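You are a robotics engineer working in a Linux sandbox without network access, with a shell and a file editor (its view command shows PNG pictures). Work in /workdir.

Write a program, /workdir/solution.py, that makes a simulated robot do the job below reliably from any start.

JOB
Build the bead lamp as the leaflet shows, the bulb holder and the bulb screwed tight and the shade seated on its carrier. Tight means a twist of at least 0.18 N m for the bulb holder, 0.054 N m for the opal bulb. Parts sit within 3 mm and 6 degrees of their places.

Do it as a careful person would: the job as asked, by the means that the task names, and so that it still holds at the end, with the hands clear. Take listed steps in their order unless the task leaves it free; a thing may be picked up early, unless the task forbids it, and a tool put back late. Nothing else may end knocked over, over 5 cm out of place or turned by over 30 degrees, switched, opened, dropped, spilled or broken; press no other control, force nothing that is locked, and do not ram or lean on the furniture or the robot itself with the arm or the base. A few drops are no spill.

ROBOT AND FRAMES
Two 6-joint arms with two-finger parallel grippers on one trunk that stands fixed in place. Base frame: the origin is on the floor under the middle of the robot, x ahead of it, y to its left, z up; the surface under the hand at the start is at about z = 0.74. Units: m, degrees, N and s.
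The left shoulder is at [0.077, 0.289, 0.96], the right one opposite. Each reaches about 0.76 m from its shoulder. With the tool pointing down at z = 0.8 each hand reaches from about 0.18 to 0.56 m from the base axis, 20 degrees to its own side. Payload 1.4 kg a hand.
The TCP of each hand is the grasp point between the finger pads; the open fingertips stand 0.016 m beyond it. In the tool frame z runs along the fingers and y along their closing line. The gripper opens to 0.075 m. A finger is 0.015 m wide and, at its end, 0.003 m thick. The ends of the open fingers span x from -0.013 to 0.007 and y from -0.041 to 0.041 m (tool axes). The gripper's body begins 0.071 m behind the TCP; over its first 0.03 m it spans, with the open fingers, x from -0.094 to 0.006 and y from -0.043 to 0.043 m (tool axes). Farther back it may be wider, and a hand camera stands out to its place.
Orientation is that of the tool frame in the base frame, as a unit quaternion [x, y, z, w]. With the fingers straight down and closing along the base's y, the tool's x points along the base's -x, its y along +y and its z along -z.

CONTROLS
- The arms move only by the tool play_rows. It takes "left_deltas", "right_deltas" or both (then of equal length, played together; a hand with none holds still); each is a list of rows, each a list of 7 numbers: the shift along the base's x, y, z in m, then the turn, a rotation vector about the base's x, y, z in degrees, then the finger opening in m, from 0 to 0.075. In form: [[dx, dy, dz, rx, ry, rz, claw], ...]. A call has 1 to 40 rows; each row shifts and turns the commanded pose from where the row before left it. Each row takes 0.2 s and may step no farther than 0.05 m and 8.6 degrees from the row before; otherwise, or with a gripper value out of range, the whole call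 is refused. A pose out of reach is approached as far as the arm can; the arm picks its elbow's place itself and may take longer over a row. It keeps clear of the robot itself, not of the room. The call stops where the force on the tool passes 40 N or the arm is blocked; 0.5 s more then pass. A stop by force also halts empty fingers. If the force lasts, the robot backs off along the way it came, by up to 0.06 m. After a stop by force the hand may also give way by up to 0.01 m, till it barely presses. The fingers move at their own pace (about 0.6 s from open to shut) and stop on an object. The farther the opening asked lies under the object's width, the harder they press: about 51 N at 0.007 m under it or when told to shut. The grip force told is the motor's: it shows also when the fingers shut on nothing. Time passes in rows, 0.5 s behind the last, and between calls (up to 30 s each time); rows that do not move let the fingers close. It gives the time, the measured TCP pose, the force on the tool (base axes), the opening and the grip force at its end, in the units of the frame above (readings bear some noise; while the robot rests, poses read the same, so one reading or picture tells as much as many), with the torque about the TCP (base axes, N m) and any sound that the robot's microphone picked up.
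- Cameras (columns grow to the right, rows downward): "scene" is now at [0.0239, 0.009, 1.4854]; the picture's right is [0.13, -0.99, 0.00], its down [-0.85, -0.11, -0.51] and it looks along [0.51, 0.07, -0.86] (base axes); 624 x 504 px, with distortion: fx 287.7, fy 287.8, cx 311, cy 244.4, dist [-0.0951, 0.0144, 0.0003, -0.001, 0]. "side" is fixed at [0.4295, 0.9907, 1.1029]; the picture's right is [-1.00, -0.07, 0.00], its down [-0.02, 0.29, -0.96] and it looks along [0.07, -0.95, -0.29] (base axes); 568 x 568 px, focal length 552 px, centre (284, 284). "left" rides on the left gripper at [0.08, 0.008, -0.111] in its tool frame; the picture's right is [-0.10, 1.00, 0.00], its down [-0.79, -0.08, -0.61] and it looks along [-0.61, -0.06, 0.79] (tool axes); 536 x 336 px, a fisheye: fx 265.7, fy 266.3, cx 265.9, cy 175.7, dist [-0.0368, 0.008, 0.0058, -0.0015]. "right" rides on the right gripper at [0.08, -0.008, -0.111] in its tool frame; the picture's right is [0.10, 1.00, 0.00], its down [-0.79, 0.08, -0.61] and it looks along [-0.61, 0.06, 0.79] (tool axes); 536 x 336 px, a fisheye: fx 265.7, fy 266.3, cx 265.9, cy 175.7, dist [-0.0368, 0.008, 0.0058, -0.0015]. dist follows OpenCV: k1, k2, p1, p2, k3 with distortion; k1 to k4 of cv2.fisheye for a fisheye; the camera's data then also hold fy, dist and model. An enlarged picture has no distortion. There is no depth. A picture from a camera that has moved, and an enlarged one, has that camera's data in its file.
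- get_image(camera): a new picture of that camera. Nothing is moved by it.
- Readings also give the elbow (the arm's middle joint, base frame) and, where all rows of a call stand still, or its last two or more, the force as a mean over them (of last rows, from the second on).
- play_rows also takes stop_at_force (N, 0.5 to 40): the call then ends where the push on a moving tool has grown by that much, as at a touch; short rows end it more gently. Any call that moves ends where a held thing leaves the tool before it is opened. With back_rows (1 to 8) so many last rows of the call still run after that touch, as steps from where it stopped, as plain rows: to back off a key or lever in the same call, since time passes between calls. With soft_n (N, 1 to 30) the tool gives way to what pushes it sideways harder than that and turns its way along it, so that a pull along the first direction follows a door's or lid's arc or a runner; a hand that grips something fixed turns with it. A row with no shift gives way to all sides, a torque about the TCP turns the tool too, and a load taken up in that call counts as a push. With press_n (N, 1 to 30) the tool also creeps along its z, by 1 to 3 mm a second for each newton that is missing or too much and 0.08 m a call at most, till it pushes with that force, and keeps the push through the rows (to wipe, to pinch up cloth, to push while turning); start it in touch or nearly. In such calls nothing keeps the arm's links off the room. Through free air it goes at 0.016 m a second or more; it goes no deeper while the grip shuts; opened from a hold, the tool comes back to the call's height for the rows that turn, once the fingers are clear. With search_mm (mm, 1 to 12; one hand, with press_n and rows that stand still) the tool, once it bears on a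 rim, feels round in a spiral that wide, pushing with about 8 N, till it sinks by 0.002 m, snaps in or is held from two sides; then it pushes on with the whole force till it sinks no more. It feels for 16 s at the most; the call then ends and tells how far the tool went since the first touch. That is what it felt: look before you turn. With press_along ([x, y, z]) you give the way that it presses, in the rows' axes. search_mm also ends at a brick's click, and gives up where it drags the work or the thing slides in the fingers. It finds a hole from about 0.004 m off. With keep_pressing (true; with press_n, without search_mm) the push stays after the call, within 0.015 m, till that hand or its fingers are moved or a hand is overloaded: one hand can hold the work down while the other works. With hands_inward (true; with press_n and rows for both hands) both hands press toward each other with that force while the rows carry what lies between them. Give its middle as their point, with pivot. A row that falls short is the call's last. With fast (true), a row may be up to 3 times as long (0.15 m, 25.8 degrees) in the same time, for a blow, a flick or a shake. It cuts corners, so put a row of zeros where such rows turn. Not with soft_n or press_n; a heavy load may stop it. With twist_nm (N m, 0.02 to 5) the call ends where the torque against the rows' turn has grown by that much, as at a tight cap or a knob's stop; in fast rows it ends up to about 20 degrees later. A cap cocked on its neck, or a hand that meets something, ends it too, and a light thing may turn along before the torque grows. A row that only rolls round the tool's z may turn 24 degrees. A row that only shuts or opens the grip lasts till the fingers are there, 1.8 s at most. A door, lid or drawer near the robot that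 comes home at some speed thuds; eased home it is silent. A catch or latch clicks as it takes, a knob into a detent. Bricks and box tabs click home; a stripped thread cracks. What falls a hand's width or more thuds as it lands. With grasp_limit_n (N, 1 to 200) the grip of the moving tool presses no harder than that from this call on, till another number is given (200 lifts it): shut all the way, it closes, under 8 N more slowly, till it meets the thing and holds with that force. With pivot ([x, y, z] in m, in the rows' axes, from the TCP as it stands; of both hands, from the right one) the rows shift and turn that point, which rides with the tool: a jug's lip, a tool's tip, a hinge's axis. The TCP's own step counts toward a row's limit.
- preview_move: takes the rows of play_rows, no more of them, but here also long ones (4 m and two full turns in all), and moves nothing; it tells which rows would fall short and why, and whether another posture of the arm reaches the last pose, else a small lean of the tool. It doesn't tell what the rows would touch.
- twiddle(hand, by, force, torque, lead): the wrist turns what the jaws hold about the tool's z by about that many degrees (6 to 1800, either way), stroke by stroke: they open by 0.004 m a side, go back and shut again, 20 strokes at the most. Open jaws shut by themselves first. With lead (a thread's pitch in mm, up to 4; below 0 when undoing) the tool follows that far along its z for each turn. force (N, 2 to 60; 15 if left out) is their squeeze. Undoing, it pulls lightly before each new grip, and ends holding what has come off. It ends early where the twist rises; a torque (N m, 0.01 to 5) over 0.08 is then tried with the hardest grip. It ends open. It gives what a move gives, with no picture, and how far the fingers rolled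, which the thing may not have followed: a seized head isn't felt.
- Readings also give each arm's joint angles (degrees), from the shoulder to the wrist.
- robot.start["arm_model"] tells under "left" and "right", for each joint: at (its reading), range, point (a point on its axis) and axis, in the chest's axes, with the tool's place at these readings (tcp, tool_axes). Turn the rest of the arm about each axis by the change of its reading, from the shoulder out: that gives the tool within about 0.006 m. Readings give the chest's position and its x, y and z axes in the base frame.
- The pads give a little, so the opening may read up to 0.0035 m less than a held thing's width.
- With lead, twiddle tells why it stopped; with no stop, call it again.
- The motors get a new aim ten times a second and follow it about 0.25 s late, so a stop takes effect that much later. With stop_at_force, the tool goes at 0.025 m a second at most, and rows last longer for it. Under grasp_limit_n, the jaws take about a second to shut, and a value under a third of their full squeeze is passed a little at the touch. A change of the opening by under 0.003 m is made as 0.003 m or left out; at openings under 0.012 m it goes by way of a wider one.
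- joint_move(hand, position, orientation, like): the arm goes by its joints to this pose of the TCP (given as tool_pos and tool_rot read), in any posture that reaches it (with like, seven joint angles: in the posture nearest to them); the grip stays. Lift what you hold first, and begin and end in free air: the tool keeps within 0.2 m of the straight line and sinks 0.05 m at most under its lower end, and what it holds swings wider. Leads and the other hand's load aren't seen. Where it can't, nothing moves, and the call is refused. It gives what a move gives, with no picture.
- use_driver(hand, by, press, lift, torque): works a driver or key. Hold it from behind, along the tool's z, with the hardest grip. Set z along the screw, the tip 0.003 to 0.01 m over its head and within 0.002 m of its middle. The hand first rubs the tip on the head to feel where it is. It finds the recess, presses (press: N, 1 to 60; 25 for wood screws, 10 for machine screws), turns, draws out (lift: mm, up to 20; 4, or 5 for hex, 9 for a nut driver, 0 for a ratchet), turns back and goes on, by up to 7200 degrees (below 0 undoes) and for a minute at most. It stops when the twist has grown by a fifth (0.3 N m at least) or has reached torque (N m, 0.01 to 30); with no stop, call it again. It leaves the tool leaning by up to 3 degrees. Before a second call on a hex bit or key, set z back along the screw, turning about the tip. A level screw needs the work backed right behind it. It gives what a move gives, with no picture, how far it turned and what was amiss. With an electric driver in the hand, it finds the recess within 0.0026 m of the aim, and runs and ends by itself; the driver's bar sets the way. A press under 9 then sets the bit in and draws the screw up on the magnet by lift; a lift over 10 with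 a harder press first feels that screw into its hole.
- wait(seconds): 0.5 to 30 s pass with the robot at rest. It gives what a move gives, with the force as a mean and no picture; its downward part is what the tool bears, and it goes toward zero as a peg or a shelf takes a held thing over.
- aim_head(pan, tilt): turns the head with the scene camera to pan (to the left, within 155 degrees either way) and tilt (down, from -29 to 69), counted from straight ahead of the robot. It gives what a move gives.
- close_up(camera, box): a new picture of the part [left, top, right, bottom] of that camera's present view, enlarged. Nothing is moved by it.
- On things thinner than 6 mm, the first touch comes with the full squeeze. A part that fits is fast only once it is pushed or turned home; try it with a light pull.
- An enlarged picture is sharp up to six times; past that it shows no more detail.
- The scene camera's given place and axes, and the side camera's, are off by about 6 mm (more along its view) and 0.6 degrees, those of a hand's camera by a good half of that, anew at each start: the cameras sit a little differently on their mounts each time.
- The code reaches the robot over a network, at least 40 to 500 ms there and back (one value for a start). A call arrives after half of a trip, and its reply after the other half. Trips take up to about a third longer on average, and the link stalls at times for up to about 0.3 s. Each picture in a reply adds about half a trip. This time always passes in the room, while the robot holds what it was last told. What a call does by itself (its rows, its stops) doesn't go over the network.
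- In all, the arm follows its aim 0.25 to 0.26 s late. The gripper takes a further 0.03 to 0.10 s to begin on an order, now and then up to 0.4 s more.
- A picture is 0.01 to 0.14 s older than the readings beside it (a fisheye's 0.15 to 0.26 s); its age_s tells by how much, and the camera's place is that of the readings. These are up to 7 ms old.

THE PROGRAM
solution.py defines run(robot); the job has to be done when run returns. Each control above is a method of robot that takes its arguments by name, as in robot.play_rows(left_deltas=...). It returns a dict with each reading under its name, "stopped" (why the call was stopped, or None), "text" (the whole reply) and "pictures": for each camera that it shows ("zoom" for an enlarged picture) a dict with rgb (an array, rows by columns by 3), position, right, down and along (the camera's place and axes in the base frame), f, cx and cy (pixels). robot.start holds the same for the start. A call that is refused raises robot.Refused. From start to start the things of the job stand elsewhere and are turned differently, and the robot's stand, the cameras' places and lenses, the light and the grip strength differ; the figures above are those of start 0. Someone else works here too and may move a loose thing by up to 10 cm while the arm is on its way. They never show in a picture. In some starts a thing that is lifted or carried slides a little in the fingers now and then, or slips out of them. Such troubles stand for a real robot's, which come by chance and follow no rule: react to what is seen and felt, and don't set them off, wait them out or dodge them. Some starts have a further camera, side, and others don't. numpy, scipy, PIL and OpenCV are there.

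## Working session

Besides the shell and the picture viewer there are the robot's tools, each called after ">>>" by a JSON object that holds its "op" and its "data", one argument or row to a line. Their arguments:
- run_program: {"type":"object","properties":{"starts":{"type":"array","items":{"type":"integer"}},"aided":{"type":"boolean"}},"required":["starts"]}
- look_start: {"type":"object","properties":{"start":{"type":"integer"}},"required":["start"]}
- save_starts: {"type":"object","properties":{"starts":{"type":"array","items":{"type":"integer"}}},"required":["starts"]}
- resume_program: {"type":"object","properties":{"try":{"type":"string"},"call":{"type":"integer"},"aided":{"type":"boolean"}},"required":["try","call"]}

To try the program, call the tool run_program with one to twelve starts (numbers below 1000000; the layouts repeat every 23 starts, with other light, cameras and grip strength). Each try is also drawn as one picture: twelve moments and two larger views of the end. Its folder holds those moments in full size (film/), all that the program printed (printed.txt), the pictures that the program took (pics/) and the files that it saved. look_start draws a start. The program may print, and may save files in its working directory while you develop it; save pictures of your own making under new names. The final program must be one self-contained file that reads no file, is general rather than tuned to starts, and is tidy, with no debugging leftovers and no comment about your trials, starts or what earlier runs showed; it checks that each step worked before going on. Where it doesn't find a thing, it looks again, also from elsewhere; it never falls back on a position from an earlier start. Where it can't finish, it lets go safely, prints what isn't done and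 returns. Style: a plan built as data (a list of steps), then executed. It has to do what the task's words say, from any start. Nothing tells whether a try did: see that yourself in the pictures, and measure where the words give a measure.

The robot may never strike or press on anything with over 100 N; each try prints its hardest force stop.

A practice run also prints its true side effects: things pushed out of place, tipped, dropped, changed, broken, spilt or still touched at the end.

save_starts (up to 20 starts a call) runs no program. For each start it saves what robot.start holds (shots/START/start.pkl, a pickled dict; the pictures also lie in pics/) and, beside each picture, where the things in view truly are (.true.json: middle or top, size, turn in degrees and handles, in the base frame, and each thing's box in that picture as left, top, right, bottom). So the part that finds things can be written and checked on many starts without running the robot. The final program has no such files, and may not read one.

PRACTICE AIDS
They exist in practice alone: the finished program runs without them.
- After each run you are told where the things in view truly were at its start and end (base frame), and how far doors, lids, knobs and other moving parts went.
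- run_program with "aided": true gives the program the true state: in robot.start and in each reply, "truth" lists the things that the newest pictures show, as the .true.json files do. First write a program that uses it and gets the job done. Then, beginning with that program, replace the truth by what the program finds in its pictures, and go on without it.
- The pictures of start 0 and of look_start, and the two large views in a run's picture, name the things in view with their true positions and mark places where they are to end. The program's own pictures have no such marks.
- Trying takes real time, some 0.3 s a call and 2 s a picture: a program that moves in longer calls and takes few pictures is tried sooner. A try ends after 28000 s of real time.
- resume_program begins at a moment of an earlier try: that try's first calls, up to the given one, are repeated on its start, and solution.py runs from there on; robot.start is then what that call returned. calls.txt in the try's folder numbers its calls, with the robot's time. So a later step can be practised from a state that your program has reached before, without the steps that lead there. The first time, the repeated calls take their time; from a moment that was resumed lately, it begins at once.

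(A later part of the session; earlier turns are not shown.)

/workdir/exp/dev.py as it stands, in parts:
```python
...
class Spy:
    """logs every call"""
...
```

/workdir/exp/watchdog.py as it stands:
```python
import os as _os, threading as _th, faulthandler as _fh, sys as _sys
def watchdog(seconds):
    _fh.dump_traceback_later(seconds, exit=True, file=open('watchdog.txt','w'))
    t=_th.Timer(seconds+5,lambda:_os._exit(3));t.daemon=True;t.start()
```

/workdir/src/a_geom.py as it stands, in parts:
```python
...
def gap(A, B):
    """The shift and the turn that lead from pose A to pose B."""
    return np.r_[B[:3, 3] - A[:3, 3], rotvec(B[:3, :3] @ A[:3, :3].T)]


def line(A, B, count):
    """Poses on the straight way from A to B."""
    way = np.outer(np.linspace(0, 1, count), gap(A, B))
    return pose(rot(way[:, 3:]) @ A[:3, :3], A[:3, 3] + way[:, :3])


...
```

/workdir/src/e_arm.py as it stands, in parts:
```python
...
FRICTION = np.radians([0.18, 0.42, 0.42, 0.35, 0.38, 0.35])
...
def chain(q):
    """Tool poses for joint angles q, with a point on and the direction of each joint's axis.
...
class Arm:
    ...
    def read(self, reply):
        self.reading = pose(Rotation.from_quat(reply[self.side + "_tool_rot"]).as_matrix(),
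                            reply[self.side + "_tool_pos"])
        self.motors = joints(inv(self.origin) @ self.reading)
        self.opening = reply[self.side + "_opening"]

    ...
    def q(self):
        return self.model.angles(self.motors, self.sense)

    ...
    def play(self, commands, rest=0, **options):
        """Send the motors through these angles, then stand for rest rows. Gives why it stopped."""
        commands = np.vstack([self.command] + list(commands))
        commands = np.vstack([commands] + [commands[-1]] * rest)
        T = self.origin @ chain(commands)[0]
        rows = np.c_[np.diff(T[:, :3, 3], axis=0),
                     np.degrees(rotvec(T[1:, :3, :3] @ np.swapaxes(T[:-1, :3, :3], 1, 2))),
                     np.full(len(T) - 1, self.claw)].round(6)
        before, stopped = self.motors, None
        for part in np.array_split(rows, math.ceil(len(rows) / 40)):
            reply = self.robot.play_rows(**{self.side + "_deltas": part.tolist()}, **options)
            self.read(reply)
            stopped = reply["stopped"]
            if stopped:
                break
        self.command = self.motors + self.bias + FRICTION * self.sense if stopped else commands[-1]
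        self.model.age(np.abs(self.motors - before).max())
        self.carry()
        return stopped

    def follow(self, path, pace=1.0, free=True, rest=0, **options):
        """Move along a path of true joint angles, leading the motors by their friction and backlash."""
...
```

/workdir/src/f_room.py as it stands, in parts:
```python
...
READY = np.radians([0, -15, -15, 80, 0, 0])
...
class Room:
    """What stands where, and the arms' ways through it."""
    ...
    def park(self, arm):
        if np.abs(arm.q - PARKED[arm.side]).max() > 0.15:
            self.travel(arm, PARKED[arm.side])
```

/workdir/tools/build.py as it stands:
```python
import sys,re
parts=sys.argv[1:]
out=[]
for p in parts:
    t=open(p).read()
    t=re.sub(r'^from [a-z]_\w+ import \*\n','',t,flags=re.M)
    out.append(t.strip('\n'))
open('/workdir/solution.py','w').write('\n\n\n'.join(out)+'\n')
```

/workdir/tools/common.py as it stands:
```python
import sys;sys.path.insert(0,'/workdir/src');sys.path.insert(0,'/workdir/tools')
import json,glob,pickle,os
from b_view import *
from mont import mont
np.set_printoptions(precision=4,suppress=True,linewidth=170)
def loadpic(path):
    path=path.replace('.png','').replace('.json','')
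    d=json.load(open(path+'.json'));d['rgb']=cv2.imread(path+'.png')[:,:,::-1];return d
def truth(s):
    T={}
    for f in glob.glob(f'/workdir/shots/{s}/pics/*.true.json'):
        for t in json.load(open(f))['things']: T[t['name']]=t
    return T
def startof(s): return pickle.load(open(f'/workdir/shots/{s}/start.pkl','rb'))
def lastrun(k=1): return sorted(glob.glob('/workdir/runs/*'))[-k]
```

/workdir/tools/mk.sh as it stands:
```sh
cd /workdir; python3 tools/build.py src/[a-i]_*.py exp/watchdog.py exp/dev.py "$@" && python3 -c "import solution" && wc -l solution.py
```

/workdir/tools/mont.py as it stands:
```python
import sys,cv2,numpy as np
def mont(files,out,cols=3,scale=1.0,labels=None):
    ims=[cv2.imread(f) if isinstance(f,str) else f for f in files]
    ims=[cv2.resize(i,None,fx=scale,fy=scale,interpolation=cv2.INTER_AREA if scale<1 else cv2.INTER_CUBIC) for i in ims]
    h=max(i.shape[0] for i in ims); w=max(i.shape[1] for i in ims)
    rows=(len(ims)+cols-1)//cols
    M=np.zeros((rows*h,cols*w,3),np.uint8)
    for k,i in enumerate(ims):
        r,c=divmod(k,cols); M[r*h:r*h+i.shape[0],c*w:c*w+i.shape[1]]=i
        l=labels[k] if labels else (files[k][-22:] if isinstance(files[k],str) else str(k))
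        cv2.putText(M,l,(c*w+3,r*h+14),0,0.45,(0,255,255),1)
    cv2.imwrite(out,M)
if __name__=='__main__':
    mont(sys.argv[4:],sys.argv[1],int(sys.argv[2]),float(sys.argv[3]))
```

```bash
cd /workdir; cut -c1-330 runs/006_start6/log.txt | head -120
```

```text
mount True
mount True
  #3 t=3.6 play_rows r rows=10  [0.2798, -0.1718, 1.1765] F [-1.7, -0.7, -6.5] M [0.06, -0.04, -0.06] open 0.075 0.0  
  #4 t=7.4 play_rows r rows=15  [0.1918, -0.4075, 1.0031] F [1.1, 0.7, 1.8] M [0.03, 0.03, -0.06] open 0.075 0.0  
  #5 t=10.1 play_rows l rows=10  [0.2906, 0.1952, 1.1768] F [-0.1, 0.3, -3.4] M [-0.02, 0.01, 0.0] open 0.075 0.1  
  #6 t=14.3 play_rows l rows=17  [0.1586, 0.4415, 1.0038] F [1.5, 0.6, 1.9] M [-0.03, 0.0, -0.07] open 0.075 0.1  
  #7 t=15.5 aim_head r rows=0 {'pan': 5, 'tilt': 60} [0.191, -0.4076, 1.0029] F [0.0, 0.9, 0.9] M [-0.04, -0.03, -0.02] open 0.075 0.0  
pick foot right lean 33.0 cost 0.7207175170269264
  #9 t=20.9 play_rows r rows=20  [0.4282, 0.0874, 0.9351] F [-2.1, -3.8, -1.1] M [-0.05, 0.11, 0.07] open 0.075 0.0  
look1 right {'bulb': 0.0, 'cream': 0.91, 'carrier': 0.1, 'red': 0.86, 'blue': 0.63, 'holder': 0.05, 'foot': 0.9} hand [-0.45  2.18  2.12] [-0.79 -1.66  1.05] moved {'foot': [1.7, -1.0, 0.0]} cpu 0.5
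  #11 t=23.5 play_rows r rows=5  [0.4368, 0.1069, 0.8999] F [-3.7, -4.0, -0.9] M [-0.12, -0.01, 0.01] open 0.038 0.1  
look2 right {'bulb': 0.25, 'cream': 0.94, 'carrier': 0.08, 'red': 0.94, 'blue': 0.62, 'holder': 0.05, 'foot': 0.93} hand [ 0.17 -0.76 -0.44] [-0.03 -0.01 -0.05] moved {} cpu 0.6
  #13 t=25.6 play_rows r rows=2  [0.4474, 0.1142, 0.881] F [-11.0, -11.0, -2.5] M [-0.03, 0.01, -0.07] open 0.038 0.1  
  #14 t=26.5 play_rows r rows=1  [0.4534, 0.1141, 0.8715] F [-5.8, -5.4, -1.2] M [-0.1, 0.03, 0.06] open 0.038 0.1  
miss [-0.38  1.43  1.4   0.05 -0.31  0.17]
  #15 t=27.5 play_rows r rows=1  [0.4532, 0.1178, 0.8738] F [-2.1, -3.2, -2.1] M [0.02, 0.03, -0.02] open 0.038 0.0  
  #16 t=28.4 play_rows r rows=1  [0.45, 0.1188, 0.8729] F [-6.4, -8.0, -1.5] M [0.09, -0.04, 0.13] open 0.038 0.0  
miss [ 0.23 -0.63 -0.01 -0.07 -0.06  0.06]
  #17 t=29.6 play_rows r rows=1 {'grasp_limit_n': 60} [0.4502, 0.1175, 0.8732] F [-4.2, -5.8, -0.5] M [0.21, -0.01, 0.07] open 0.0097 57.0  
  #18 t=31.6 play_rows r rows=6  [0.4378, 0.1049, 0.8771] F [-6.7, -8.4, -8.4] M [0.2, -0.1, 0.05] open 0.0097 57.1  
look3 right {'bulb': 0.38, 'cream': 0.89, 'carrier': 0.05, 'blue': 0.84, 'holder': 0.19, 'foot': 0.88} hand [ 0.   -1.88 -0.35] [-0.18  0.06  0.06] moved {'foot': [2.5, -0.2, 1.4]} cpu 0.8
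  #20 t=38.6 play_rows r rows=25  [0.3248, -0.1154, 0.8911] F [5.7, 5.3, -8.2] M [-0.04, 0.15, 0.05] open 0.0097 57.3  
  #21 t=39.5 play_rows r rows=1  [0.3246, -0.1157, 0.8912] F [3.9, 2.7, -8.1] M [-0.04, 0.11, 0.05] open 0.0097 56.9  
look4 right {'green': 0.88, 'block': 0.21, 'bulb': 0.32, 'cream': 0.5, 'carrier': 0.13, 'red': 0.55, 'blue': 0.73, 'shade': 0.94, 'foot': 0.82} hand [ 0.02 -2.06 -1.32] [ 0.07  0.15 -0.36] moved {'foot': [2.4, -0.6, -6.0]} cpu 0.7
  #23 t=42.5 play_rows r rows=6  [0.3334, -0.1103, 0.8781] F [-0.9, 0.7, -4.3] M [-0.07, 0.25, 0.07] open 0.0097 57.3  
  #24 t=43.7 play_rows r rows=1  [0.3495, -0.1002, 0.8866] F [-0.8, -0.5, -3.5] M [-0.06, 0.09, 0.0] open 0.0395 0.1  
  #25 t=45.9 play_rows r rows=7  [0.3406, -0.1039, 0.9666] F [1.1, -1.8, -2.4] M [0.02, -0.07, 0.08] open 0.0395 0.1  
look5 right {'green': 0.88, 'block': 0.37, 'bulb': 0.29, 'cream': 0.38, 'carrier': 0.13, 'red': 0.75, 'blue': 0.65, 'shade': 0.9, 'foot': 0.31} hand [ 0.86 -0.29  0.82] [ 0.43 -0.06 -0.19] moved {} cpu 0.6
  #27 t=50.6 play_rows r rows=15  [0.1899, -0.4075, 1.0081] F [-1.9, 2.6, -4.7] M [-0.05, -0.03, -0.1] open 0.0395 0.1  
SAVED foot 27
pick blue left lean 21.0 cost 0.9769196442705121
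  #28 t=56.7 play_rows l rows=25  [0.2724, 0.2972, 0.827] F [0.5, 0.3, 2.3] M [0.07, 0.1, 0.0] open 0.075 0.1  
look6 left {'green': 0.92, 'block': 0.52, 'bulb': 0.11, 'cream': 0.55, 'carrier': 0.0, 'red': 0.85, 'blue': 1.0, 'shade': 0.16, 'foot': 0.14} hand [1.82 0.   7.98] [ 0.25 -4.03 -2.28] moved {'blue': [1.8, -5.7, -0.1], 'cream': [1.0, -0.1, 0.1], 'red': [0.8, 1.5, -0.0], 'green': [-1.1, -1.1, 0.1]} cpu 0.6
  #30 t=59.8 play_rows l rows=7  [0.2767, 0.2765, 0.78] F [-3.8, 1.2, 1.0] M [-0.06, 0.03, -0.06] open 0.075 0.0  
look7 left {'green': 0.8, 'block': 0.45, 'cream': 0.77, 'red': 0.79, 'blue': 0.97, 'foot': 0.22} hand [-2.5  -1.65 -2.  ] [-0.23 -0.01 -0.05] moved {} cpu 0.6
  #32 t=61.9 play_rows l rows=2  [0.2869, 0.2734, 0.7677] F [-1.6, 1.3, 1.2] M [-0.06, 0.07, -0.09] open 0.075 0.0  
  #33 t=63.1 play_rows l rows=2  [0.2846, 0.2701, 0.7555] F [-0.1, 1.0, 3.5] M [0.07, 0.12, -0.02] open 0.075 0.1  
miss [ 0.68 -0.51  0.65  0.02 -0.1   0.04]
miss [ 0.68 -0.51  0.65  0.02 -0.1   0.04]
  #34 t=65.0 play_rows l rows=1 {'grasp_limit_n': 25} [0.284, 0.2696, 0.7537] F [-0.5, 2.1, 2.0] M [-0.14, -0.11, -0.05] open 0.0553 21.8  
  #35 t=67.1 play_rows l rows=7  [0.2822, 0.2687, 0.7805] F [-0.3, 0.2, -3.4] M [0.06, -0.04, -0.02] open 0.0553 21.4  
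look8 left {'green': 0.81, 'block': 0.48, 'cream': 0.58, 'red': 0.86, 'blue': 0.61, 'foot': 0.15} hand [-0.93  0.51 -0.4 ] [0.05 0.06 0.05] moved {'blue': [-3.1, 2.3, 2.1]} cpu 0.7
place cost 0.14975275042610026
  #38 t=73.1 play_rows l rows=18  [0.3721, -0.0836, 0.9449] F [1.0, -0.6, 1.8] M [0.07, 0.09, -0.03] open 0.0553 21.8  
  #39 t=74.0 play_rows l rows=1  [0.372, -0.0836, 0.9449] F [-0.1, -0.7, 0.9] M [0.0, 0.08, -0.05] open 0.0553 22.1  
look9 left {'block': 0.9, 'bulb': 0.23, 'blue': 0.81, 'shade': 0.78, 'holder': 0.12, 'foot': 0.38} hand [ 7.7   1.07 -7.55] [ 0.72  0.74 -0.69] moved {'blue': [7.2, 2.1, -7.2], 'shade': [-1.5, 5.6, -0.1], 'block': [1.4, -5.7, 0.1]} cpu 0.6
align [ -5.52  -2.44 -15.6   -1.75  -0.66  -0.  ]
  #42 t=77.5 play_rows l rows=7  [0.3666, -0.0831, 0.9195] F [8.1, -11.2, 1.4] M [0.13, 0.03, 0.01] open 0.0553 21.9  
  #43 t=78.5 play_rows l rows=1  [0.3666, -0.0861, 0.9278] F [-2.2, 4.4, -4.6] M [-0.01, -0.05, 0.04] open 0.0553 21.2  
  #44 t=79.4 play_rows l rows=1  [0.3657, -0.0866, 0.9297] F [9.0, -9.4, 1.0] M [0.09, 0.0, -0.02] open 0.0553 21.7  
  #45 t=80.4 play_rows l rows=1  [0.3648, -0.0837, 0.9273] F [7.4, -8.3, 1.2] M [0.02, 0.08, 0.03] open 0.0553 21.0  
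  #46 t=81.3 play_rows l rows=1  [0.364, -0.0838, 0.9262] F [3.0, -4.4, 0.4] M [-0.02, 0.04, 0.02] open 0.0553 21.5  
look10 left {'block': 1.0, 'bulb': 0.24, 'blue': 0.76, 'shade': 0.78, 'holder': 0.0, 'foot': 0.06} hand [ 0.13  0.43 -0.91] [ 0.21 -0.16  0.01] moved {} cpu 0.4
align [ 2.14 -2.32  3.69 -0.76  0.04 -0.  ]
  #49 t=83.3 play_rows l rows=1  [0.366, -0.0851, 0.9318] F [3.7, -4.5, -0.7] M [0.05, 0.0, 0.02] open 0.0553 21.7  
  #50 t=84.5 play_rows l rows=1  [0.369, -0.0863, 0.9315] F [-0.9, -1.5, -0.5] M [0.08, -0.02, 0.02] open 0.0553 21.7  
  #51 t=85.4 play_rows l rows=1  [0.3682, -0.0835, 0.9301] F [2.9, -4.6, 1.2] M [0.04, -0.02, 0.01] open 0.0553 21.6  
  #52 t=86.4 play_rows l rows=1  [0.3665, -0.0844, 0.9303] F [-4.7, 6.4, -3.9] M [-0.06, 0.01, 0.0] open 0.0553 21.7  
  #53 t=87.3 play_rows l rows=1  [0.3665, -0.0845, 0.9304] F [-4.3, 5.4, -3.0] M [-0.03, 0.03, 0.01] open 0.0553 21.8  
look11 left {'block': 1.0, 'bulb': 0.36, 'blue': 0.73, 'shade': 0.82, 'holder': 0.0, 'foot': 0.06} hand [ 0.09 -0.46  0.26] [-0.12 -0.09 -0.03] moved {} cpu 0.3
align [-0.23 -1.2  -0.6  -0.36 -0.43 -0.  ]
  #56 t=89.4 play_rows l rows=1  [0.3672, -0.0872, 0.9311] F [2.0, -1.2, -1.3] M [0.0, -0.01, -0.07] open 0.0553 20.9  
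  #57 t=90.3 play_rows l rows=1  [0.3658, -0.0875, 0.9283] F [3.2, -4.6, 0.4] M [0.02, 0.0, 0.02] open 0.0553 21.5  
  #58 t=91.2 play_rows l rows=1  [0.3666, -0.0817, 0.9273] F [-2.2, 1.7, -2.5] M [-0.12, -0.01, 0.03] open 0.0553 21.9  
  #59 t=92.2 play_rows l rows=1  [0.3672, -0.0846, 0.9278] F [-1.8, 1.8, -3.4] M [0.03, -0.03, -0.04] open 0.0553 22.2  
  #60 t=93.1 play_rows l rows=1  [0.3673, -0.0846, 0.928] F [0.2, -1.4, -2.7] M [0.02, -0.04, -0.03] open 0.0553 21.7  
look12 left {'block': 1.0, 'bulb': 0.36, 'blue': 0.73, 'shade': 0.9, 'holder': 0.0, 'foot': 0.06} hand [-0.25  0.1  -0.25] [ 0.05 -0.02 -0.01] moved {} cpu 0.4
align [ 0.76  0.27  1.91  0.1  -0.13 -0.  ]
  #63 t=95.1 play_rows l rows=1  [0.3683, -0.084, 0.9302] F [-5.5, 7.1, -5.9] M [-0.12, 0.01, 0.04] open 0.0553 21.4  
  #64 t=96.1 play_rows l rows=1  [0.369, -0.0839, 0.9309] F [-2.4, 1.8, -4.0] M [-0.09, 0.05, 0.02] open 0.0553 21.4  
  #65 t=98.0 play_rows l rows=6  [0.3682, -0.0845, 0.9154] F [2.4, -4.2, 0.1] M [0.1, 0.0, -0.03] open 0.0553 21.7  
entered [-0.29  0.07 -1.64  0.17  0.23 -0.45]
look13 left {'block': 1.0, 'bulb': 0.4, 'blue': 0.74, 'shade': 0.91, 'holder': 0.0, 'foot': 0.06} hand [-0.03  0.03 -0.41] [ 0.02 -0.    0.  ] moved {} cpu 0.4
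down to 0.07999999999999993 seat 0.0185
  #68 t=102.1 play_rows l rows=11  [0.3814, -0.1081, 0.8663] F [1.0, -1.0, 2.8] M [0.1, 0.15, 0.11] open 0.0553 21.8  
down [-16.76  22.86 -33.23   6.16   3.97  -1.05]
  #69 t=103.2 play_rows l rows=1  [0.3749, -0.0994, 0.8545] F [2.0, -1.2, 2.3] M [-0.09, -0.06, 0.08] open 0.075 0.0  heard: thud
  #70 t=105.0 play_rows l rows=5  [0.3664, -0.0886, 0.8967] F [3.9, -4.8, 0.3] M [-0.05, -0.04, -0.04] open 0.075 0.2  
look14 left {'block': 1.0, 'bulb': 0.29, 'blue': 0.1, 'shade': 0.97, 'holder': 0.0, 'foot': 0.08} hand [-0.27  0.18  0.67] [-0.07 -0.01  0.08] moved {} cpu 0.3
SAVED blue 71
pick cream left lean 24.000000000000004 cost 0.5016030466241236
  #72 t=109.7 play_rows l rows=15  [0.3764, 0.2448, 0.8184] F [0.3, -0.3, -1.1] M [0.06, 0.01, 0.11] open 0.075 0.1  
look15 left {'green': 0.9, 'block': 1.0, 'cream': 1.0, 'carrier': 0.79, 'blue': 0.05, 'shade': 1.0, 'holder': 0.13, 'foot': 0.09} hand [ 0.79 -0.54 -1.72] [-0.79  0.05 -0.25] moved {'cream': [-2.0, 1.2, 0.1], 'green': [0.8, -2.1, 0.2], 'carrier': [-0.5, 1.5, 0.0]} cpu 0.6
  #74 t=112.5 play_rows l rows=5  [0.3879, 0.2389, 0.7849] F [-3.7, 1.8, 1.5] M [0.04, 0.06, 0.06] open 0.075 0.1  
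look16 left {'green': 0.78, 'block': 0.89, 'cream': 0.96, 'blue': 0.06, 'shade': 0.96, 'holder': 0.12, 'foot': 0.03} hand [ 0.38  0.62 -0.83] [-0.18 -0.1  -0.06] moved {} cpu 0.3
  #76 t=114.3 play_rows l rows=2  [0.3956, 0.2368, 0.7657] F [-3.3, 1.7, 0.9] M [0.03, 0.06, -0.03] open 0.075 0.0  
  #77 t=115.4 play_rows l rows=2  [0.4025, 0.2343, 0.756] F [-3.2, 2.2, 2.0] M [-0.01, 0.07, -0.05] open 0.075 0.0  
miss [-1.79 -0.3   0.61  0.    0.28 -0.06]
  #78 t=116.4 play_rows l rows=1  [0.3994, 0.2343, 0.7555] F [1.1, 0.9, -0.6] M [-0.03, 0.01, -0.05] open 0.075 0.2  
  #79 t=117.3 play_rows l rows=1  [0.4005, 0.2341, 0.7559] F [1.0, -2.0, -1.4] M [0.06, 0.03, 0.05] open 0.075 0.1  
  #80 t=118.3 play_rows l rows=1  [0.4026, 0.2365, 0.756] F [-0.9, -0.6, -2.3] M [-0.09, -0.05, -0.06] open 0.075 0.0  
  #81 t=119.2 play_rows l rows=1  [0.4003, 0.2354, 0.757] F [1.5, -0.3, -1.5] M [0.08, -0.02, -0.03] open 0.075 0.1  
miss [ 1.03  0.16 -0.27  0.3  -0.33 -0.01]
  #82 t=121.6 play_rows l rows=1 {'grasp_limit_n': 25} [0.3988, 0.236, 0.7571] F [2.8, -1.6, 0.5] M [0.07, 0.01, 0.02] open 0.0496 22.5  
  #83 t=123.5 play_rows l rows=6  [0.3958, 0.2361, 0.7857] F [-0.5, 0.9, -4.1] M [0.03, -0.07, -0.02] open 0.0496 23.0  
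look17 left {'green': 0.73, 'block': 1.0, 'cream': 0.75, 'blue': 0.0, 'shade': 0.97, 'foot': 0.05} hand [0.68 0.45 0.7 ] [-0.15 -0.21 -0.08] moved {'cream': [-2.2, 1.1, 1.8]} cpu 0.6
place cost 0.1468041273555658
  #86 t=128.5 play_rows l rows=14  [0.3654, -0.0827, 0.9584] F [4.2, -5.2, 2.8] M [0.11, 0.08, -0.03] open 0.0496 23.3  
  #87 t=129.4 play_rows l rows=1  [0.3649, -0.0828, 0.9571] F [-1.6, 2.1, 0.3] M [-0.02, 0.06, -0.04] open 0.0496 23.1  
look18 left {'block': 0.96, 'bulb': 0.24, 'cream': 0.8, 'blue': 0.04, 'shade': 0.9, 'holder': 0.0, 'foot': 0.05} hand [ 0.03 -0.32 -1.2 ] [0.1  0.07 0.  ] moved {'cream': [0.3, -0.3, -1.3], 'block': [-0.4, 1.9, -0.1]} cpu 1.1
align [ -2.26   0.43 -22.03  -0.69   1.49  -0.  ]
  #90 t=132.8 play_rows l rows=4  [0.3627, -0.0811, 0.9321] F [-0.9, -0.4, -0.8] M [0.06, -0.04, 0.06] open 0.0496 22.9  
  #91 t=133.7 play_rows l rows=1  [0.3643, -0.0795, 0.9326] F [3.9, -6.7, 0.2] M [0.11, 0.0, -0.02] open 0.0496 23.3  
  #92 t=134.9 play_rows l rows=1  [0.3663, -0.0825, 0.9342] F [-6.7, 7.3, -5.3] M [0.01, -0.06, 0.02] open 0.0496 23.0  
  #93 t=135.8 play_rows l rows=1  [0.3671, -0.082, 0.9354] F [2.0, -4.1, 0.3] M [-0.01, 0.0, 0.03] open 0.0496 22.6  
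  #94 t=136.8 play_rows l rows=1  [0.3671, -0.082, 0.9354] F [2.8, -5.0, -0.1] M [-0.03, 0.05, 0.01] open 0.0496 23.0  
look19 left {'block': 1.0, 'bulb': 0.24, 'cream': 0.79, 'blue': 0.0, 'shade': 0.87, 'holder': 0.0, 'foot': 0.03} hand [-0.03  0.16 -0.25] [ 0.14 -0.1  -0.02] moved {} cpu 0.5
align [-2.09  1.17 -0.52  0.74  0.81  0.  ]
  #97 t=139.0 play_rows l rows=1  [0.3631, -0.0789, 0.9368] F [-2.0, 3.0, -2.2] M [0.05, -0.05, -0.02] open 0.0496 23.3  
  #98 t=139.9 play_rows l rows=1  [0.3663, -0.0807, 0.938] F [-3.9, 4.3, -1.7] M [0.01, 0.08, 0.04] open 0.0496 23.0  
  #99 t=140.9 play_rows l rows=1  [0.3658, -0.0819, 0.9359] F [3.0, -4.0, 1.4] M [0.1, 0.01, -0.04] open 0.0496 23.1  
  #100 t=141.9 play_rows l rows=1  [0.364, -0.0796, 0.9339] F [-4.4, 4.9, -4.7] M [0.0, -0.07, 0.04] open 0.0496 22.9  
  #101 t=142.8 play_rows l rows=1  [0.3641, -0.0796, 0.9338] F [-2.4, 5.4, -3.4] M [0.02, -0.01, 0.07] open 0.0496 23.6  
look20 left {'block': 1.0, 'bulb': 0.28, 'cream': 0.82, 'blue': 0.03, 'shade': 0.95, 'holder': 0.0, 'foot': 0.02} hand [0.2  0.05 0.11] [ 0.04 -0.1   0.02] moved {} cpu 0.4
align [ 0.83 -1.54  1.41 -0.01 -0.18 -0.  ]
  #104 t=145.0 play_rows l rows=1  [0.3639, -0.0807, 0.9352] F [-4.0, 5.3, -2.4] M [-0.04, 0.04, 0.02] open 0.0496 23.4  
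  #105 t=145.9 play_rows l rows=1  [0.3625, -0.0822, 0.9355] F [-2.5, 4.1, -1.5] M [0.06, -0.03, -0.03] open 0.0496 23.5  
  #106 t=147.3 play_rows l rows=1  [0.3646, -0.0836, 0.9346] F [-8.1, 10.0, -5.3] M [-0.09, -0.03, 0.08] open 0.0496 22.7  
  #107 t=148.3 play_rows l rows=1  [0.364, -0.0841, 0.9355] F [1.8, -1.3, -0.8] M [0.02, 0.02, -0.02] open 0.0496 23.6  
  #108 t=149.2 play_rows l rows=1  [0.3639, -0.0841, 0.9354] F [3.3, -1.7, 0.7] M [-0.03, 0.03, -0.05] open 0.0496 23.0  
```

View /workdir/runs/006_start6/film.png

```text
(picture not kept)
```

```bash
cd /workdir/runs/006_start6; rm -f ../../view/a.png; python3 ../../tools/mont.py ../../view/a.png 3 0.9 look001.jpg look002.jpg look003.jpg look004.jpg look005.jpg look006.jpg; python3 ../../tools/mont.py ../../view/b.png 1 0.9 look008.jpg look010.jpg
```

```text
(no output)
```

View /workdir/view/a.png

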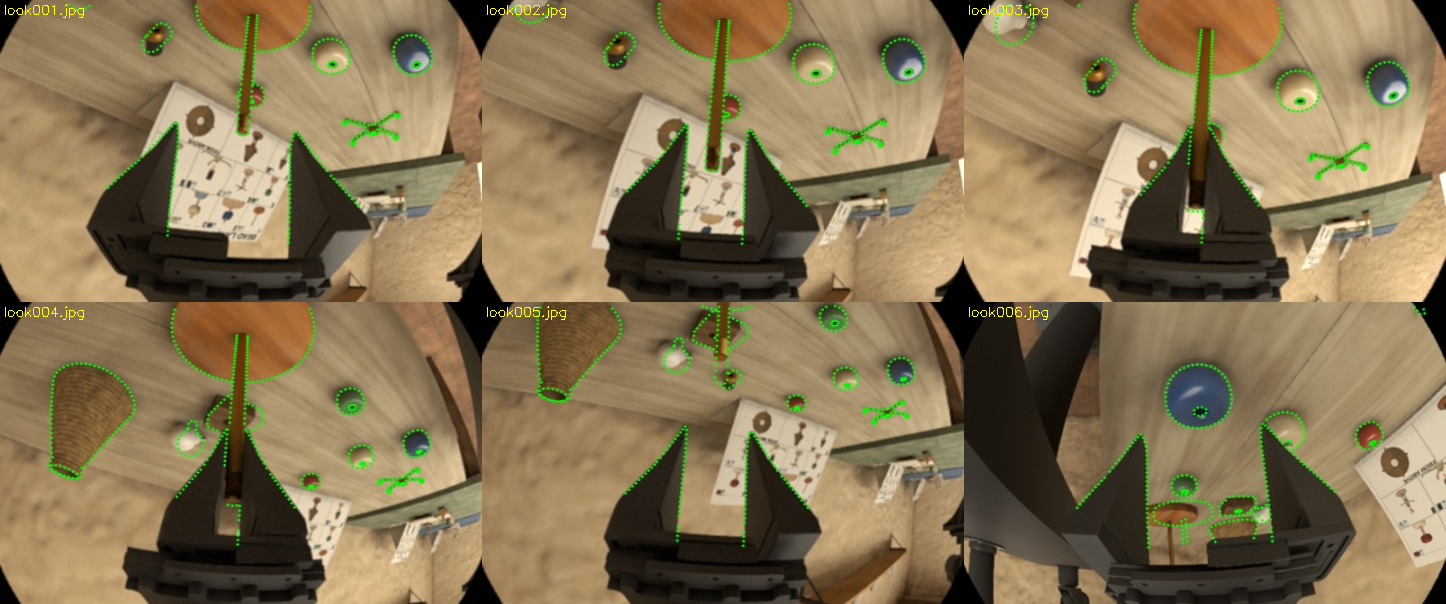

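View /workdir/view/b.png

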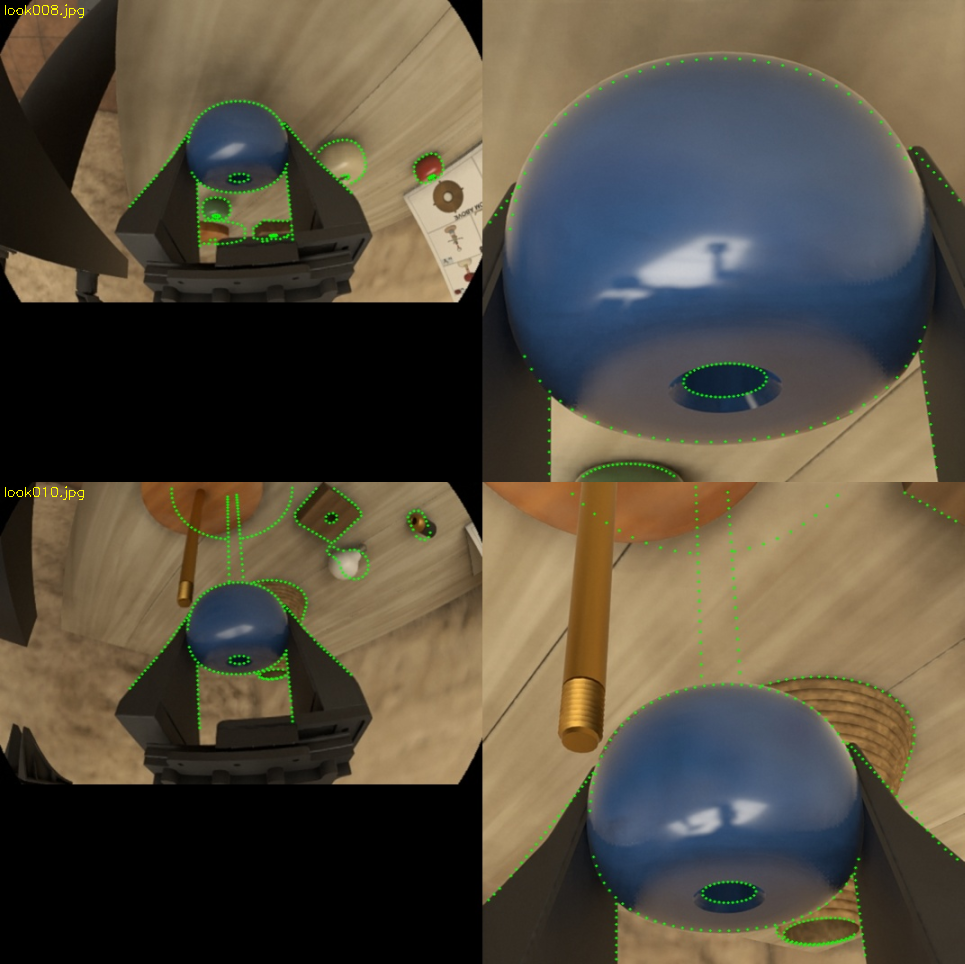

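```bash
cd /workdir; cat > exp/e2.py <<'E'
def run(robot):
    watchdog(500)
    robot=Spy(robot);room=Room(robot);R,L=room.arms
    for a in room.arms: a.follow(np.linspace(a.q,np.r_[a.q[0],READY[1:]],8)[1:])
    room.park(L)
    a=R;D=[];rng=np.random.default_rng(0)
    def step(tag,cs,rest=0):
        a.play(cs,rest);r=robot.last
        D.append((tag,a.command.copy(),a.motors.copy(),r['right_joint angles'],r['right_force'],r['right_moment'],r['t']))
    a.follow(np.linspace(a.q,np.radians([25,15,-5,55,10,10]),8)[1:]);step('0',[],1)
    for sg,n in((1,10),(-1,14),(1,14)):
        for k in range(n): step('small',[a.command+sg*np.radians(0.12)])
    for k in range(3): step('wait',[],5)
    for size in(0.3,0.6,1.0,1.5,3):
        for sg in(-1,-1,1,1): step('step%.1f'%size,[a.command+sg*np.radians(size)])
    for size,n in((1.5,3),(1.5,8),(3,4)):
        for sg in(-1,-1,1,1): step('ramp%.1f/%d'%(size,n),[a.command+sg*np.radians(size)*(k+1)/n for k in range(n)])
    for k in range(30):
        d=np.radians(rng.uniform(-1.5,1.5,6));step('rand',[a.command+d/2,a.command+d])
    for amp in(1.0,0.7):
      for k in range(5):
        c=a.command+np.radians(rng.uniform(-1.5,1.5,6))
        step('dither%.1f'%amp,[c+FRICTION*amp*s for s in(2.2,2.2,-1.9,-1.9,1.6,1.6,-1.3,-1.3,1.1,1.1,0)])
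    _pk.dump(D,open('servo.pkl','wb'))
E
sh tools/mk.sh exp/e2.py
```

```text
1093 solution.py
```

>>> {"op": "run_program", "data": {
  "starts": [6,9]
}}

```text
start 6: the program crashed; ended at 72 s after 63 calls; force stops 0; side effects: none; picture: runs/007_start6/film.png
truly, at the start (base frame, m): weighted lamp foot middle [0.45, 0.12, 0.825], turned -90.0 degrees; blue lamp bead middle [0.288, 0.27, 0.759], turned 71.0 degrees; cream lamp bead middle [0.404, 0.233, 0.756], turned -7.0 degrees; red lamp bead middle [0.564, 0.26, 0.754], turned -97.0 degrees; green lamp bead middle [0.327, 0.068, 0.752], turned -104.0 degrees; brass shade carrier middle [0.4, 0.512, 0.748], turned -142.0 degrees; coiled rope shade middle [0.562, -0.247, 0.806], turned 131.0 degrees; bulb holder middle [0.582, 0.069, 0.753], turned -178.0 degrees; opal bulb middle [0.556, -0.062, 0.757], turned 22.0 degrees; drilled bulb block middle [0.47, -0.03, 0.751], turned -90.0 degrees
truly, at the end (base frame, m): weighted lamp foot middle [0.45, 0.12, 0.825], turned -90.0 degrees; blue lamp bead middle [0.288, 0.27, 0.759], turned 71.0 degrees; cream lamp bead middle [0.404, 0.233, 0.756], turned -7.0 degrees; red lamp bead middle [0.564, 0.26, 0.754], turned -97.0 degrees; green lamp bead middle [0.327, 0.068, 0.752], turned -104.0 degrees; brass shade carrier middle [0.4, 0.512, 0.748], turned -142.0 degrees; coiled rope shade middle [0.562, -0.247, 0.806], turned 131.0 degrees; bulb holder middle [0.582, 0.069, 0.753], turned -178.0 degrees; opal bulb middle [0.556, -0.062, 0.757], turned 22.0 degrees; drilled bulb block middle [0.47, -0.03, 0.751], turned -90.0 degrees
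Traceback (most recent call last):
  File "solution.py", line 1084, in run
    for sg in(-1,-1,1,1): step('step%.1f'%size,[a.command+sg*np.radians(size)])
                          ~~~~^^^^^^^^^^^^^^^^^^^^^^^^^^^^^^^^^^^^^^^^^^^^^^^^^
  File "solution.py", line 1077, in step
    a.play(cs,rest);r=robot.last
    ~~~~~~^^^^^^^^^
  File "solution.py", line 652, in play
    reply = self.robot.play_rows(**{self.side + "_deltas": part.tolist()}, **options)
  File "solution.py", line 1043, in g
    r=f(**k);s.n+=1;s.note(r)
Refused: row 1 steps farther than a row can; nothing moved

start 9: the program crashed; ended at 83 s after 63 calls; force stops 0; side effects: none; picture: runs/007_start9/film.png
truly, at the start (base frame, m): weighted lamp foot middle [0.463, 0.089, 0.825], turned -167.0 degrees; blue lamp bead middle [0.421, 0.33, 0.759], turned -101.0 degrees; cream lamp bead middle [0.594, 0.15, 0.756], turned -53.0 degrees; red lamp bead middle [0.317, 0.189, 0.754], turned -153.0 degrees; green lamp bead middle [0.445, 0.209, 0.752], turned 77.0 degrees; brass shade carrier middle [0.453, 0.54, 0.748], turned -120.0 degrees; coiled rope shade middle [0.407, -0.22, 0.806], turned 6.0 degrees; bulb holder middle [0.431, -0.044, 0.753], turned -88.0 degrees; opal bulb middle [0.656, 0.0, 0.757], turned 91.0 degrees; drilled bulb block middle [0.52, -0.08, 0.751], turned -90.0 degrees
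truly, at the end (base frame, m): weighted lamp foot middle [0.463, 0.089, 0.825], turned -167.0 degrees; blue lamp bead middle [0.421, 0.33, 0.759], turned -101.0 degrees; cream lamp bead middle [0.594, 0.15, 0.756], turned -53.0 degrees; red lamp bead middle [0.317, 0.189, 0.754], turned -153.0 degrees; green lamp bead middle [0.445, 0.209, 0.752], turned 77.0 degrees; brass shade carrier middle [0.453, 0.54, 0.748], turned -120.0 degrees; coiled rope shade middle [0.407, -0.22, 0.806], turned 6.0 degrees; bulb holder middle [0.431, -0.044, 0.753], turned -88.0 degrees; opal bulb middle [0.656, 0.0, 0.757], turned 91.0 degrees; drilled bulb block middle [0.52, -0.08, 0.751], turned -90.0 degrees
Traceback (most recent call last):
  File "solution.py", line 1084, in run
    for sg in(-1,-1,1,1): step('step%.1f'%size,[a.command+sg*np.radians(size)])
                          ~~~~^^^^^^^^^^^^^^^^^^^^^^^^^^^^^^^^^^^^^^^^^^^^^^^^^
  File "solution.py", line 1077, in step
    a.play(cs,rest);r=robot.last
    ~~~~~~^^^^^^^^^
  File "solution.py", line 652, in play
    reply = self.robot.play_rows(**{self.side + "_deltas": part.tolist()}, **options)
  File "solution.py", line 1043, in g
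    r=f(**k);s.n+=1;s.note(r)
Refused: row 1 steps farther than a row can; nothing moved
```

```bash
cd /workdir; python3 - <<'E'
p='/workdir/src/e_arm.py';t=open(p).read()
old=t[t.index('        commands = np.vstack([self.command] + list(commands))'):t.index('        before, stopped = self.motors, None')]
new='''        commands = np.vstack([self.command] + list(commands))
        commands = np.vstack([commands] + [commands[-1]] * rest)
        T, rows = self.origin @ chain(commands)[0], []
        for A, B in zip(T, T[1:]):
            step = gap(A, B) * [1, 1, 1, 180 / np.pi, 180 / np.pi, 180 / np.pi]
            parts = int(max(np.linalg.norm(step[:3]) / 0.049, np.linalg.norm(step[3:]) / 8.5)) + 1
            rows += [np.r_[step / parts, self.claw].round(6)] * parts
'''
t=t.replace(old,new);open(p,'w').write(t)
E
sed -i 's/for size in(0.3,0.6,1.0,1.5,3)/for size in(0.3,0.6,1.0,1.5)/' exp/e2.py; sh tools/mk.sh exp/e2.py
```

```text
1094 solution.py
```

>>> {"op": "run_program", "data": {
  "starts": [6,9],
  "aided": true
}}

```text
start 6: the program ran to its end; ended at 156 s after 114 calls; force stops 0; side effects: none; picture: runs/008_start6/film.png
truly, at the start (base frame, m): weighted lamp foot middle [0.45, 0.12, 0.825], turned -90.0 degrees; blue lamp bead middle [0.288, 0.27, 0.759], turned 71.0 degrees; cream lamp bead middle [0.404, 0.233, 0.756], turned -7.0 degrees; red lamp bead middle [0.564, 0.26, 0.754], turned -97.0 degrees; green lamp bead middle [0.327, 0.068, 0.752], turned -104.0 degrees; brass shade carrier middle [0.4, 0.512, 0.748], turned -142.0 degrees; coiled rope shade middle [0.562, -0.247, 0.806], turned 131.0 degrees; bulb holder middle [0.582, 0.069, 0.753], turned -178.0 degrees; opal bulb middle [0.556, -0.062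, 0.757], turned 22.0 degrees; drilled bulb block middle [0.47, -0.03, 0.751], turned -90.0 degrees
truly, at the end (base frame, m): weighted lamp foot middle [0.45, 0.12, 0.825], turned -90.0 degrees; blue lamp bead middle [0.288, 0.27, 0.759], turned 71.0 degrees; cream lamp bead middle [0.404, 0.233, 0.756], turned -7.0 degrees; red lamp bead middle [0.564, 0.26, 0.754], turned -97.0 degrees; green lamp bead middle [0.327, 0.068, 0.752], turned -104.0 degrees; brass shade carrier middle [0.4, 0.512, 0.748], turned -142.0 degrees; coiled rope shade middle [0.562, -0.247, 0.806], turned 131.0 degrees; bulb holder middle [0.582, 0.069, 0.753], turned -178.0 degrees; opal bulb middle [0.556, -0.062, 0.757], turned 22.0 degrees; drilled bulb block middle [0.47, -0.03, 0.751], turned -90.0 degrees

start 9: the program ran to its end; ended at 178 s after 114 calls; force stops 0; side effects: none; picture: runs/008_start9/film.png
truly, at the start (base frame, m): weighted lamp foot middle [0.463, 0.089, 0.825], turned -167.0 degrees; blue lamp bead middle [0.421, 0.33, 0.759], turned -101.0 degrees; cream lamp bead middle [0.594, 0.15, 0.756], turned -53.0 degrees; red lamp bead middle [0.317, 0.189, 0.754], turned -153.0 degrees; green lamp bead middle [0.445, 0.209, 0.752], turned 77.0 degrees; brass shade carrier middle [0.453, 0.54, 0.748], turned -120.0 degrees; coiled rope shade middle [0.407, -0.22, 0.806], turned 6.0 degrees; bulb holder middle [0.431, -0.044, 0.753], turned -88.0 degrees; opal bulb middle [0.656, 0.0, 0.757], turned 91.0 degrees; drilled bulb block middle [0.52, -0.08, 0.751], turned -90.0 degrees
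truly, at the end (base frame, m): weighted lamp foot middle [0.463, 0.089, 0.825], turned -167.0 degrees; blue lamp bead middle [0.421, 0.33, 0.759], turned -101.0 degrees; cream lamp bead middle [0.594, 0.15, 0.756], turned -53.0 degrees; red lamp bead middle [0.317, 0.189, 0.754], turned -153.0 degrees; green lamp bead middle [0.445, 0.209, 0.752], turned 77.0 degrees; brass shade carrier middle [0.453, 0.54, 0.748], turned -120.0 degrees; coiled rope shade middle [0.407, -0.22, 0.806], turned 6.0 degrees; bulb holder middle [0.431, -0.044, 0.753], turned -88.0 degrees; opal bulb middle [0.656, 0.0, 0.757], turned 91.0 degrees; drilled bulb block middle [0.52, -0.08, 0.751], turned -90.0 degrees
```

```bash
cd /workdir; cat > tools/sv.py <<'E'
from common import *
from e_arm import *
import matplotlib;matplotlib.use('Agg');import matplotlib.pyplot as plt
fig,ax=plt.subplots(6,2,figsize=(18,13))
for k,s in enumerate((6,9)):
    D=pickle.load(open(f'runs/008_start{s}/servo.pkl','rb'))
    C=np.degrees([d[1] for d in D]);M=np.degrees([d[2] for d in D]);Q=(np.array([d[3] for d in D])[:,[0,1,3,4,5,6]]-[0,0,90,0,90,0])*[1,1,1,1,-1,1]
    tau=[]
    for d in D:
        T,P,A=chain(d[2]);tau.append(np.cross(A,T[:3,3]-P)@d[4]+A@d[5])
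    tau=np.array(tau)
    for j in range(6):
        a=ax[j,k];a.plot(C[:,j]-C[0,j],'k.-',lw=.5);a.plot(M[:,j]-C[0,j],'r.-',lw=.5);a.plot(C[:,j]-M[:,j]-3,'b.-',lw=.5);a.grid()
        e=np.radians(C[:,j]-(M[:,j]+Q[:,j])/2);p=np.polyfit(e,-tau[:,j],1);print(s,j,'kp',p.round(2),'res',np.std(np.polyval(p,e)+tau[:,j]).round(3),'gap',np.degrees(np.percentile(e,[2,15,50,85,98])).round(2))
print([(i,d[0]) for i,d in enumerate(D) if i==0 or D[i-1][0]!=d[0]])
plt.tight_layout();plt.savefig('view/a.png',dpi=90)
E
rm -f view/a.png; python3 tools/sv.py
```

```text
Traceback (most recent call last):
  File "/workdir/tools/sv.py", line 3, in <module>
    import matplotlib;matplotlib.use('Agg');import matplotlib.pyplot as plt
    ^^^^^^^^^^^^^^^^^
ModuleNotFoundError: No module named 'matplotlib'
```

View /workdir/view/a.png

```text
The path /workdir/view/a.png does not exist. Please provide a valid path.
```

```bash
cd /workdir; cat >> tools/common.py <<'E'
def plot(series,w=900,h=200,grid=1.0):
    im=np.full((h,w,3),255,np.uint8);al=np.concatenate(series);lo,hi=al.min()-.1*grid,al.max()+.1*grid
    Y=lambda v:h-1-(np.asarray(v)-lo)/(hi-lo)*(h-1)
    for g in np.arange(np.ceil(lo/grid),hi/grid): cv2.line(im,(0,int(Y(g*grid))),(w,int(Y(g*grid))),(215,215,215))
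    for i in range(0,len(series[0]),10): cv2.line(im,(int(i*(w-1)/len(series[0])),0),(int(i*(w-1)/len(series[0])),h),(215,215,215))
    for s,c in zip(series,((0,0,0),(0,0,255),(255,0,0),(0,150,0))):
        p=np.c_[np.arange(len(s))*(w-1)/len(s),Y(s)]
        cv2.polylines(im,[(p*16).astype(np.int32)],False,c,1,cv2.LINE_AA,4)
        for x in p: cv2.circle(im,(int(x[0]),int(x[1])),2,c,-1)
    return im
E
python3 - <<'E'
p='/workdir/tools/sv.py';t=open(p).read()
t=t.replace("import matplotlib;matplotlib.use('Agg');import matplotlib.pyplot as plt\nfig,ax=plt.subplots(6,2,figsize=(18,13))","ims={}")
t=t.replace("a=ax[j,k];a.plot(C[:,j]-C[0,j],'k.-',lw=.5);a.plot(M[:,j]-C[0,j],'r.-',lw=.5);a.plot(C[:,j]-M[:,j]-3,'b.-',lw=.5);a.grid()","ims[j,k]=plot([C[:,j]-M[:,j],np.r_[0,np.diff(M[:,j])].clip(-.8,.8)],grid=.25)")
t=t.replace("plt.tight_layout();plt.savefig('view/a.png',dpi=90)","mont([ims[k] for k in sorted(ims)],'view/a.png',2,1)")
open(p,'w').write(t)
E
rm -f view/a.png; python3 tools/sv.py
```

```text
6 0 kp [43.48 -0.01] res 0.329 gap [-0.46 -0.27  0.    0.23  0.39]
6 1 kp [41.91 -0.15] res 0.568 gap [-0.93 -0.64  0.18  0.66  0.85]
6 2 kp [74.84 -0.09] res 1.079 gap [-0.93 -0.64 -0.02  0.34  0.67]
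6 3 kp [23.63 -0.11] res 0.773 gap [-0.55 -0.4  -0.01  0.32  0.66]
6 4 kp [ 9.36 -0.  ] res 0.116 gap [-0.55 -0.33  0.18  0.55  0.71]
6 5 kp [7.53 0.01] res 0.056 gap [-0.67 -0.39  0.08  0.43  0.63]
9 0 kp [46.11  0.01] res 0.317 gap [-0.47 -0.34  0.06  0.28  0.46]
9 1 kp [45.33 -0.06] res 0.576 gap [-1.03 -0.79  0.08  0.54  0.7 ]
9 2 kp [92.45 -0.26] res 0.982 gap [-0.85 -0.36  0.12  0.55  0.82]
9 3 kp [23.54 -0.04] res 0.726 gap [-0.65 -0.47  0.03  0.38  0.57]
9 4 kp [11.78  0.  ] res 0.116 gap [-0.42 -0.24  0.17  0.51  0.7 ]
9 5 kp [ 7.99 -0.01] res 0.059 gap [-0.48 -0.29  0.15  0.44  0.87]
[(0, '0'), (1, 'small'), (39, 'wait'), (42, 'step0.3'), (46, 'step0.6'), (50, 'step1.0'), (54, 'step1.5'), (58, 'ramp1.5/3'), (62, 'ramp1.5/8'), (66, 'ramp3.0/4'), (70, 'rand'), (100, 'dither1.0'), (105, 'dither0.7')]
```

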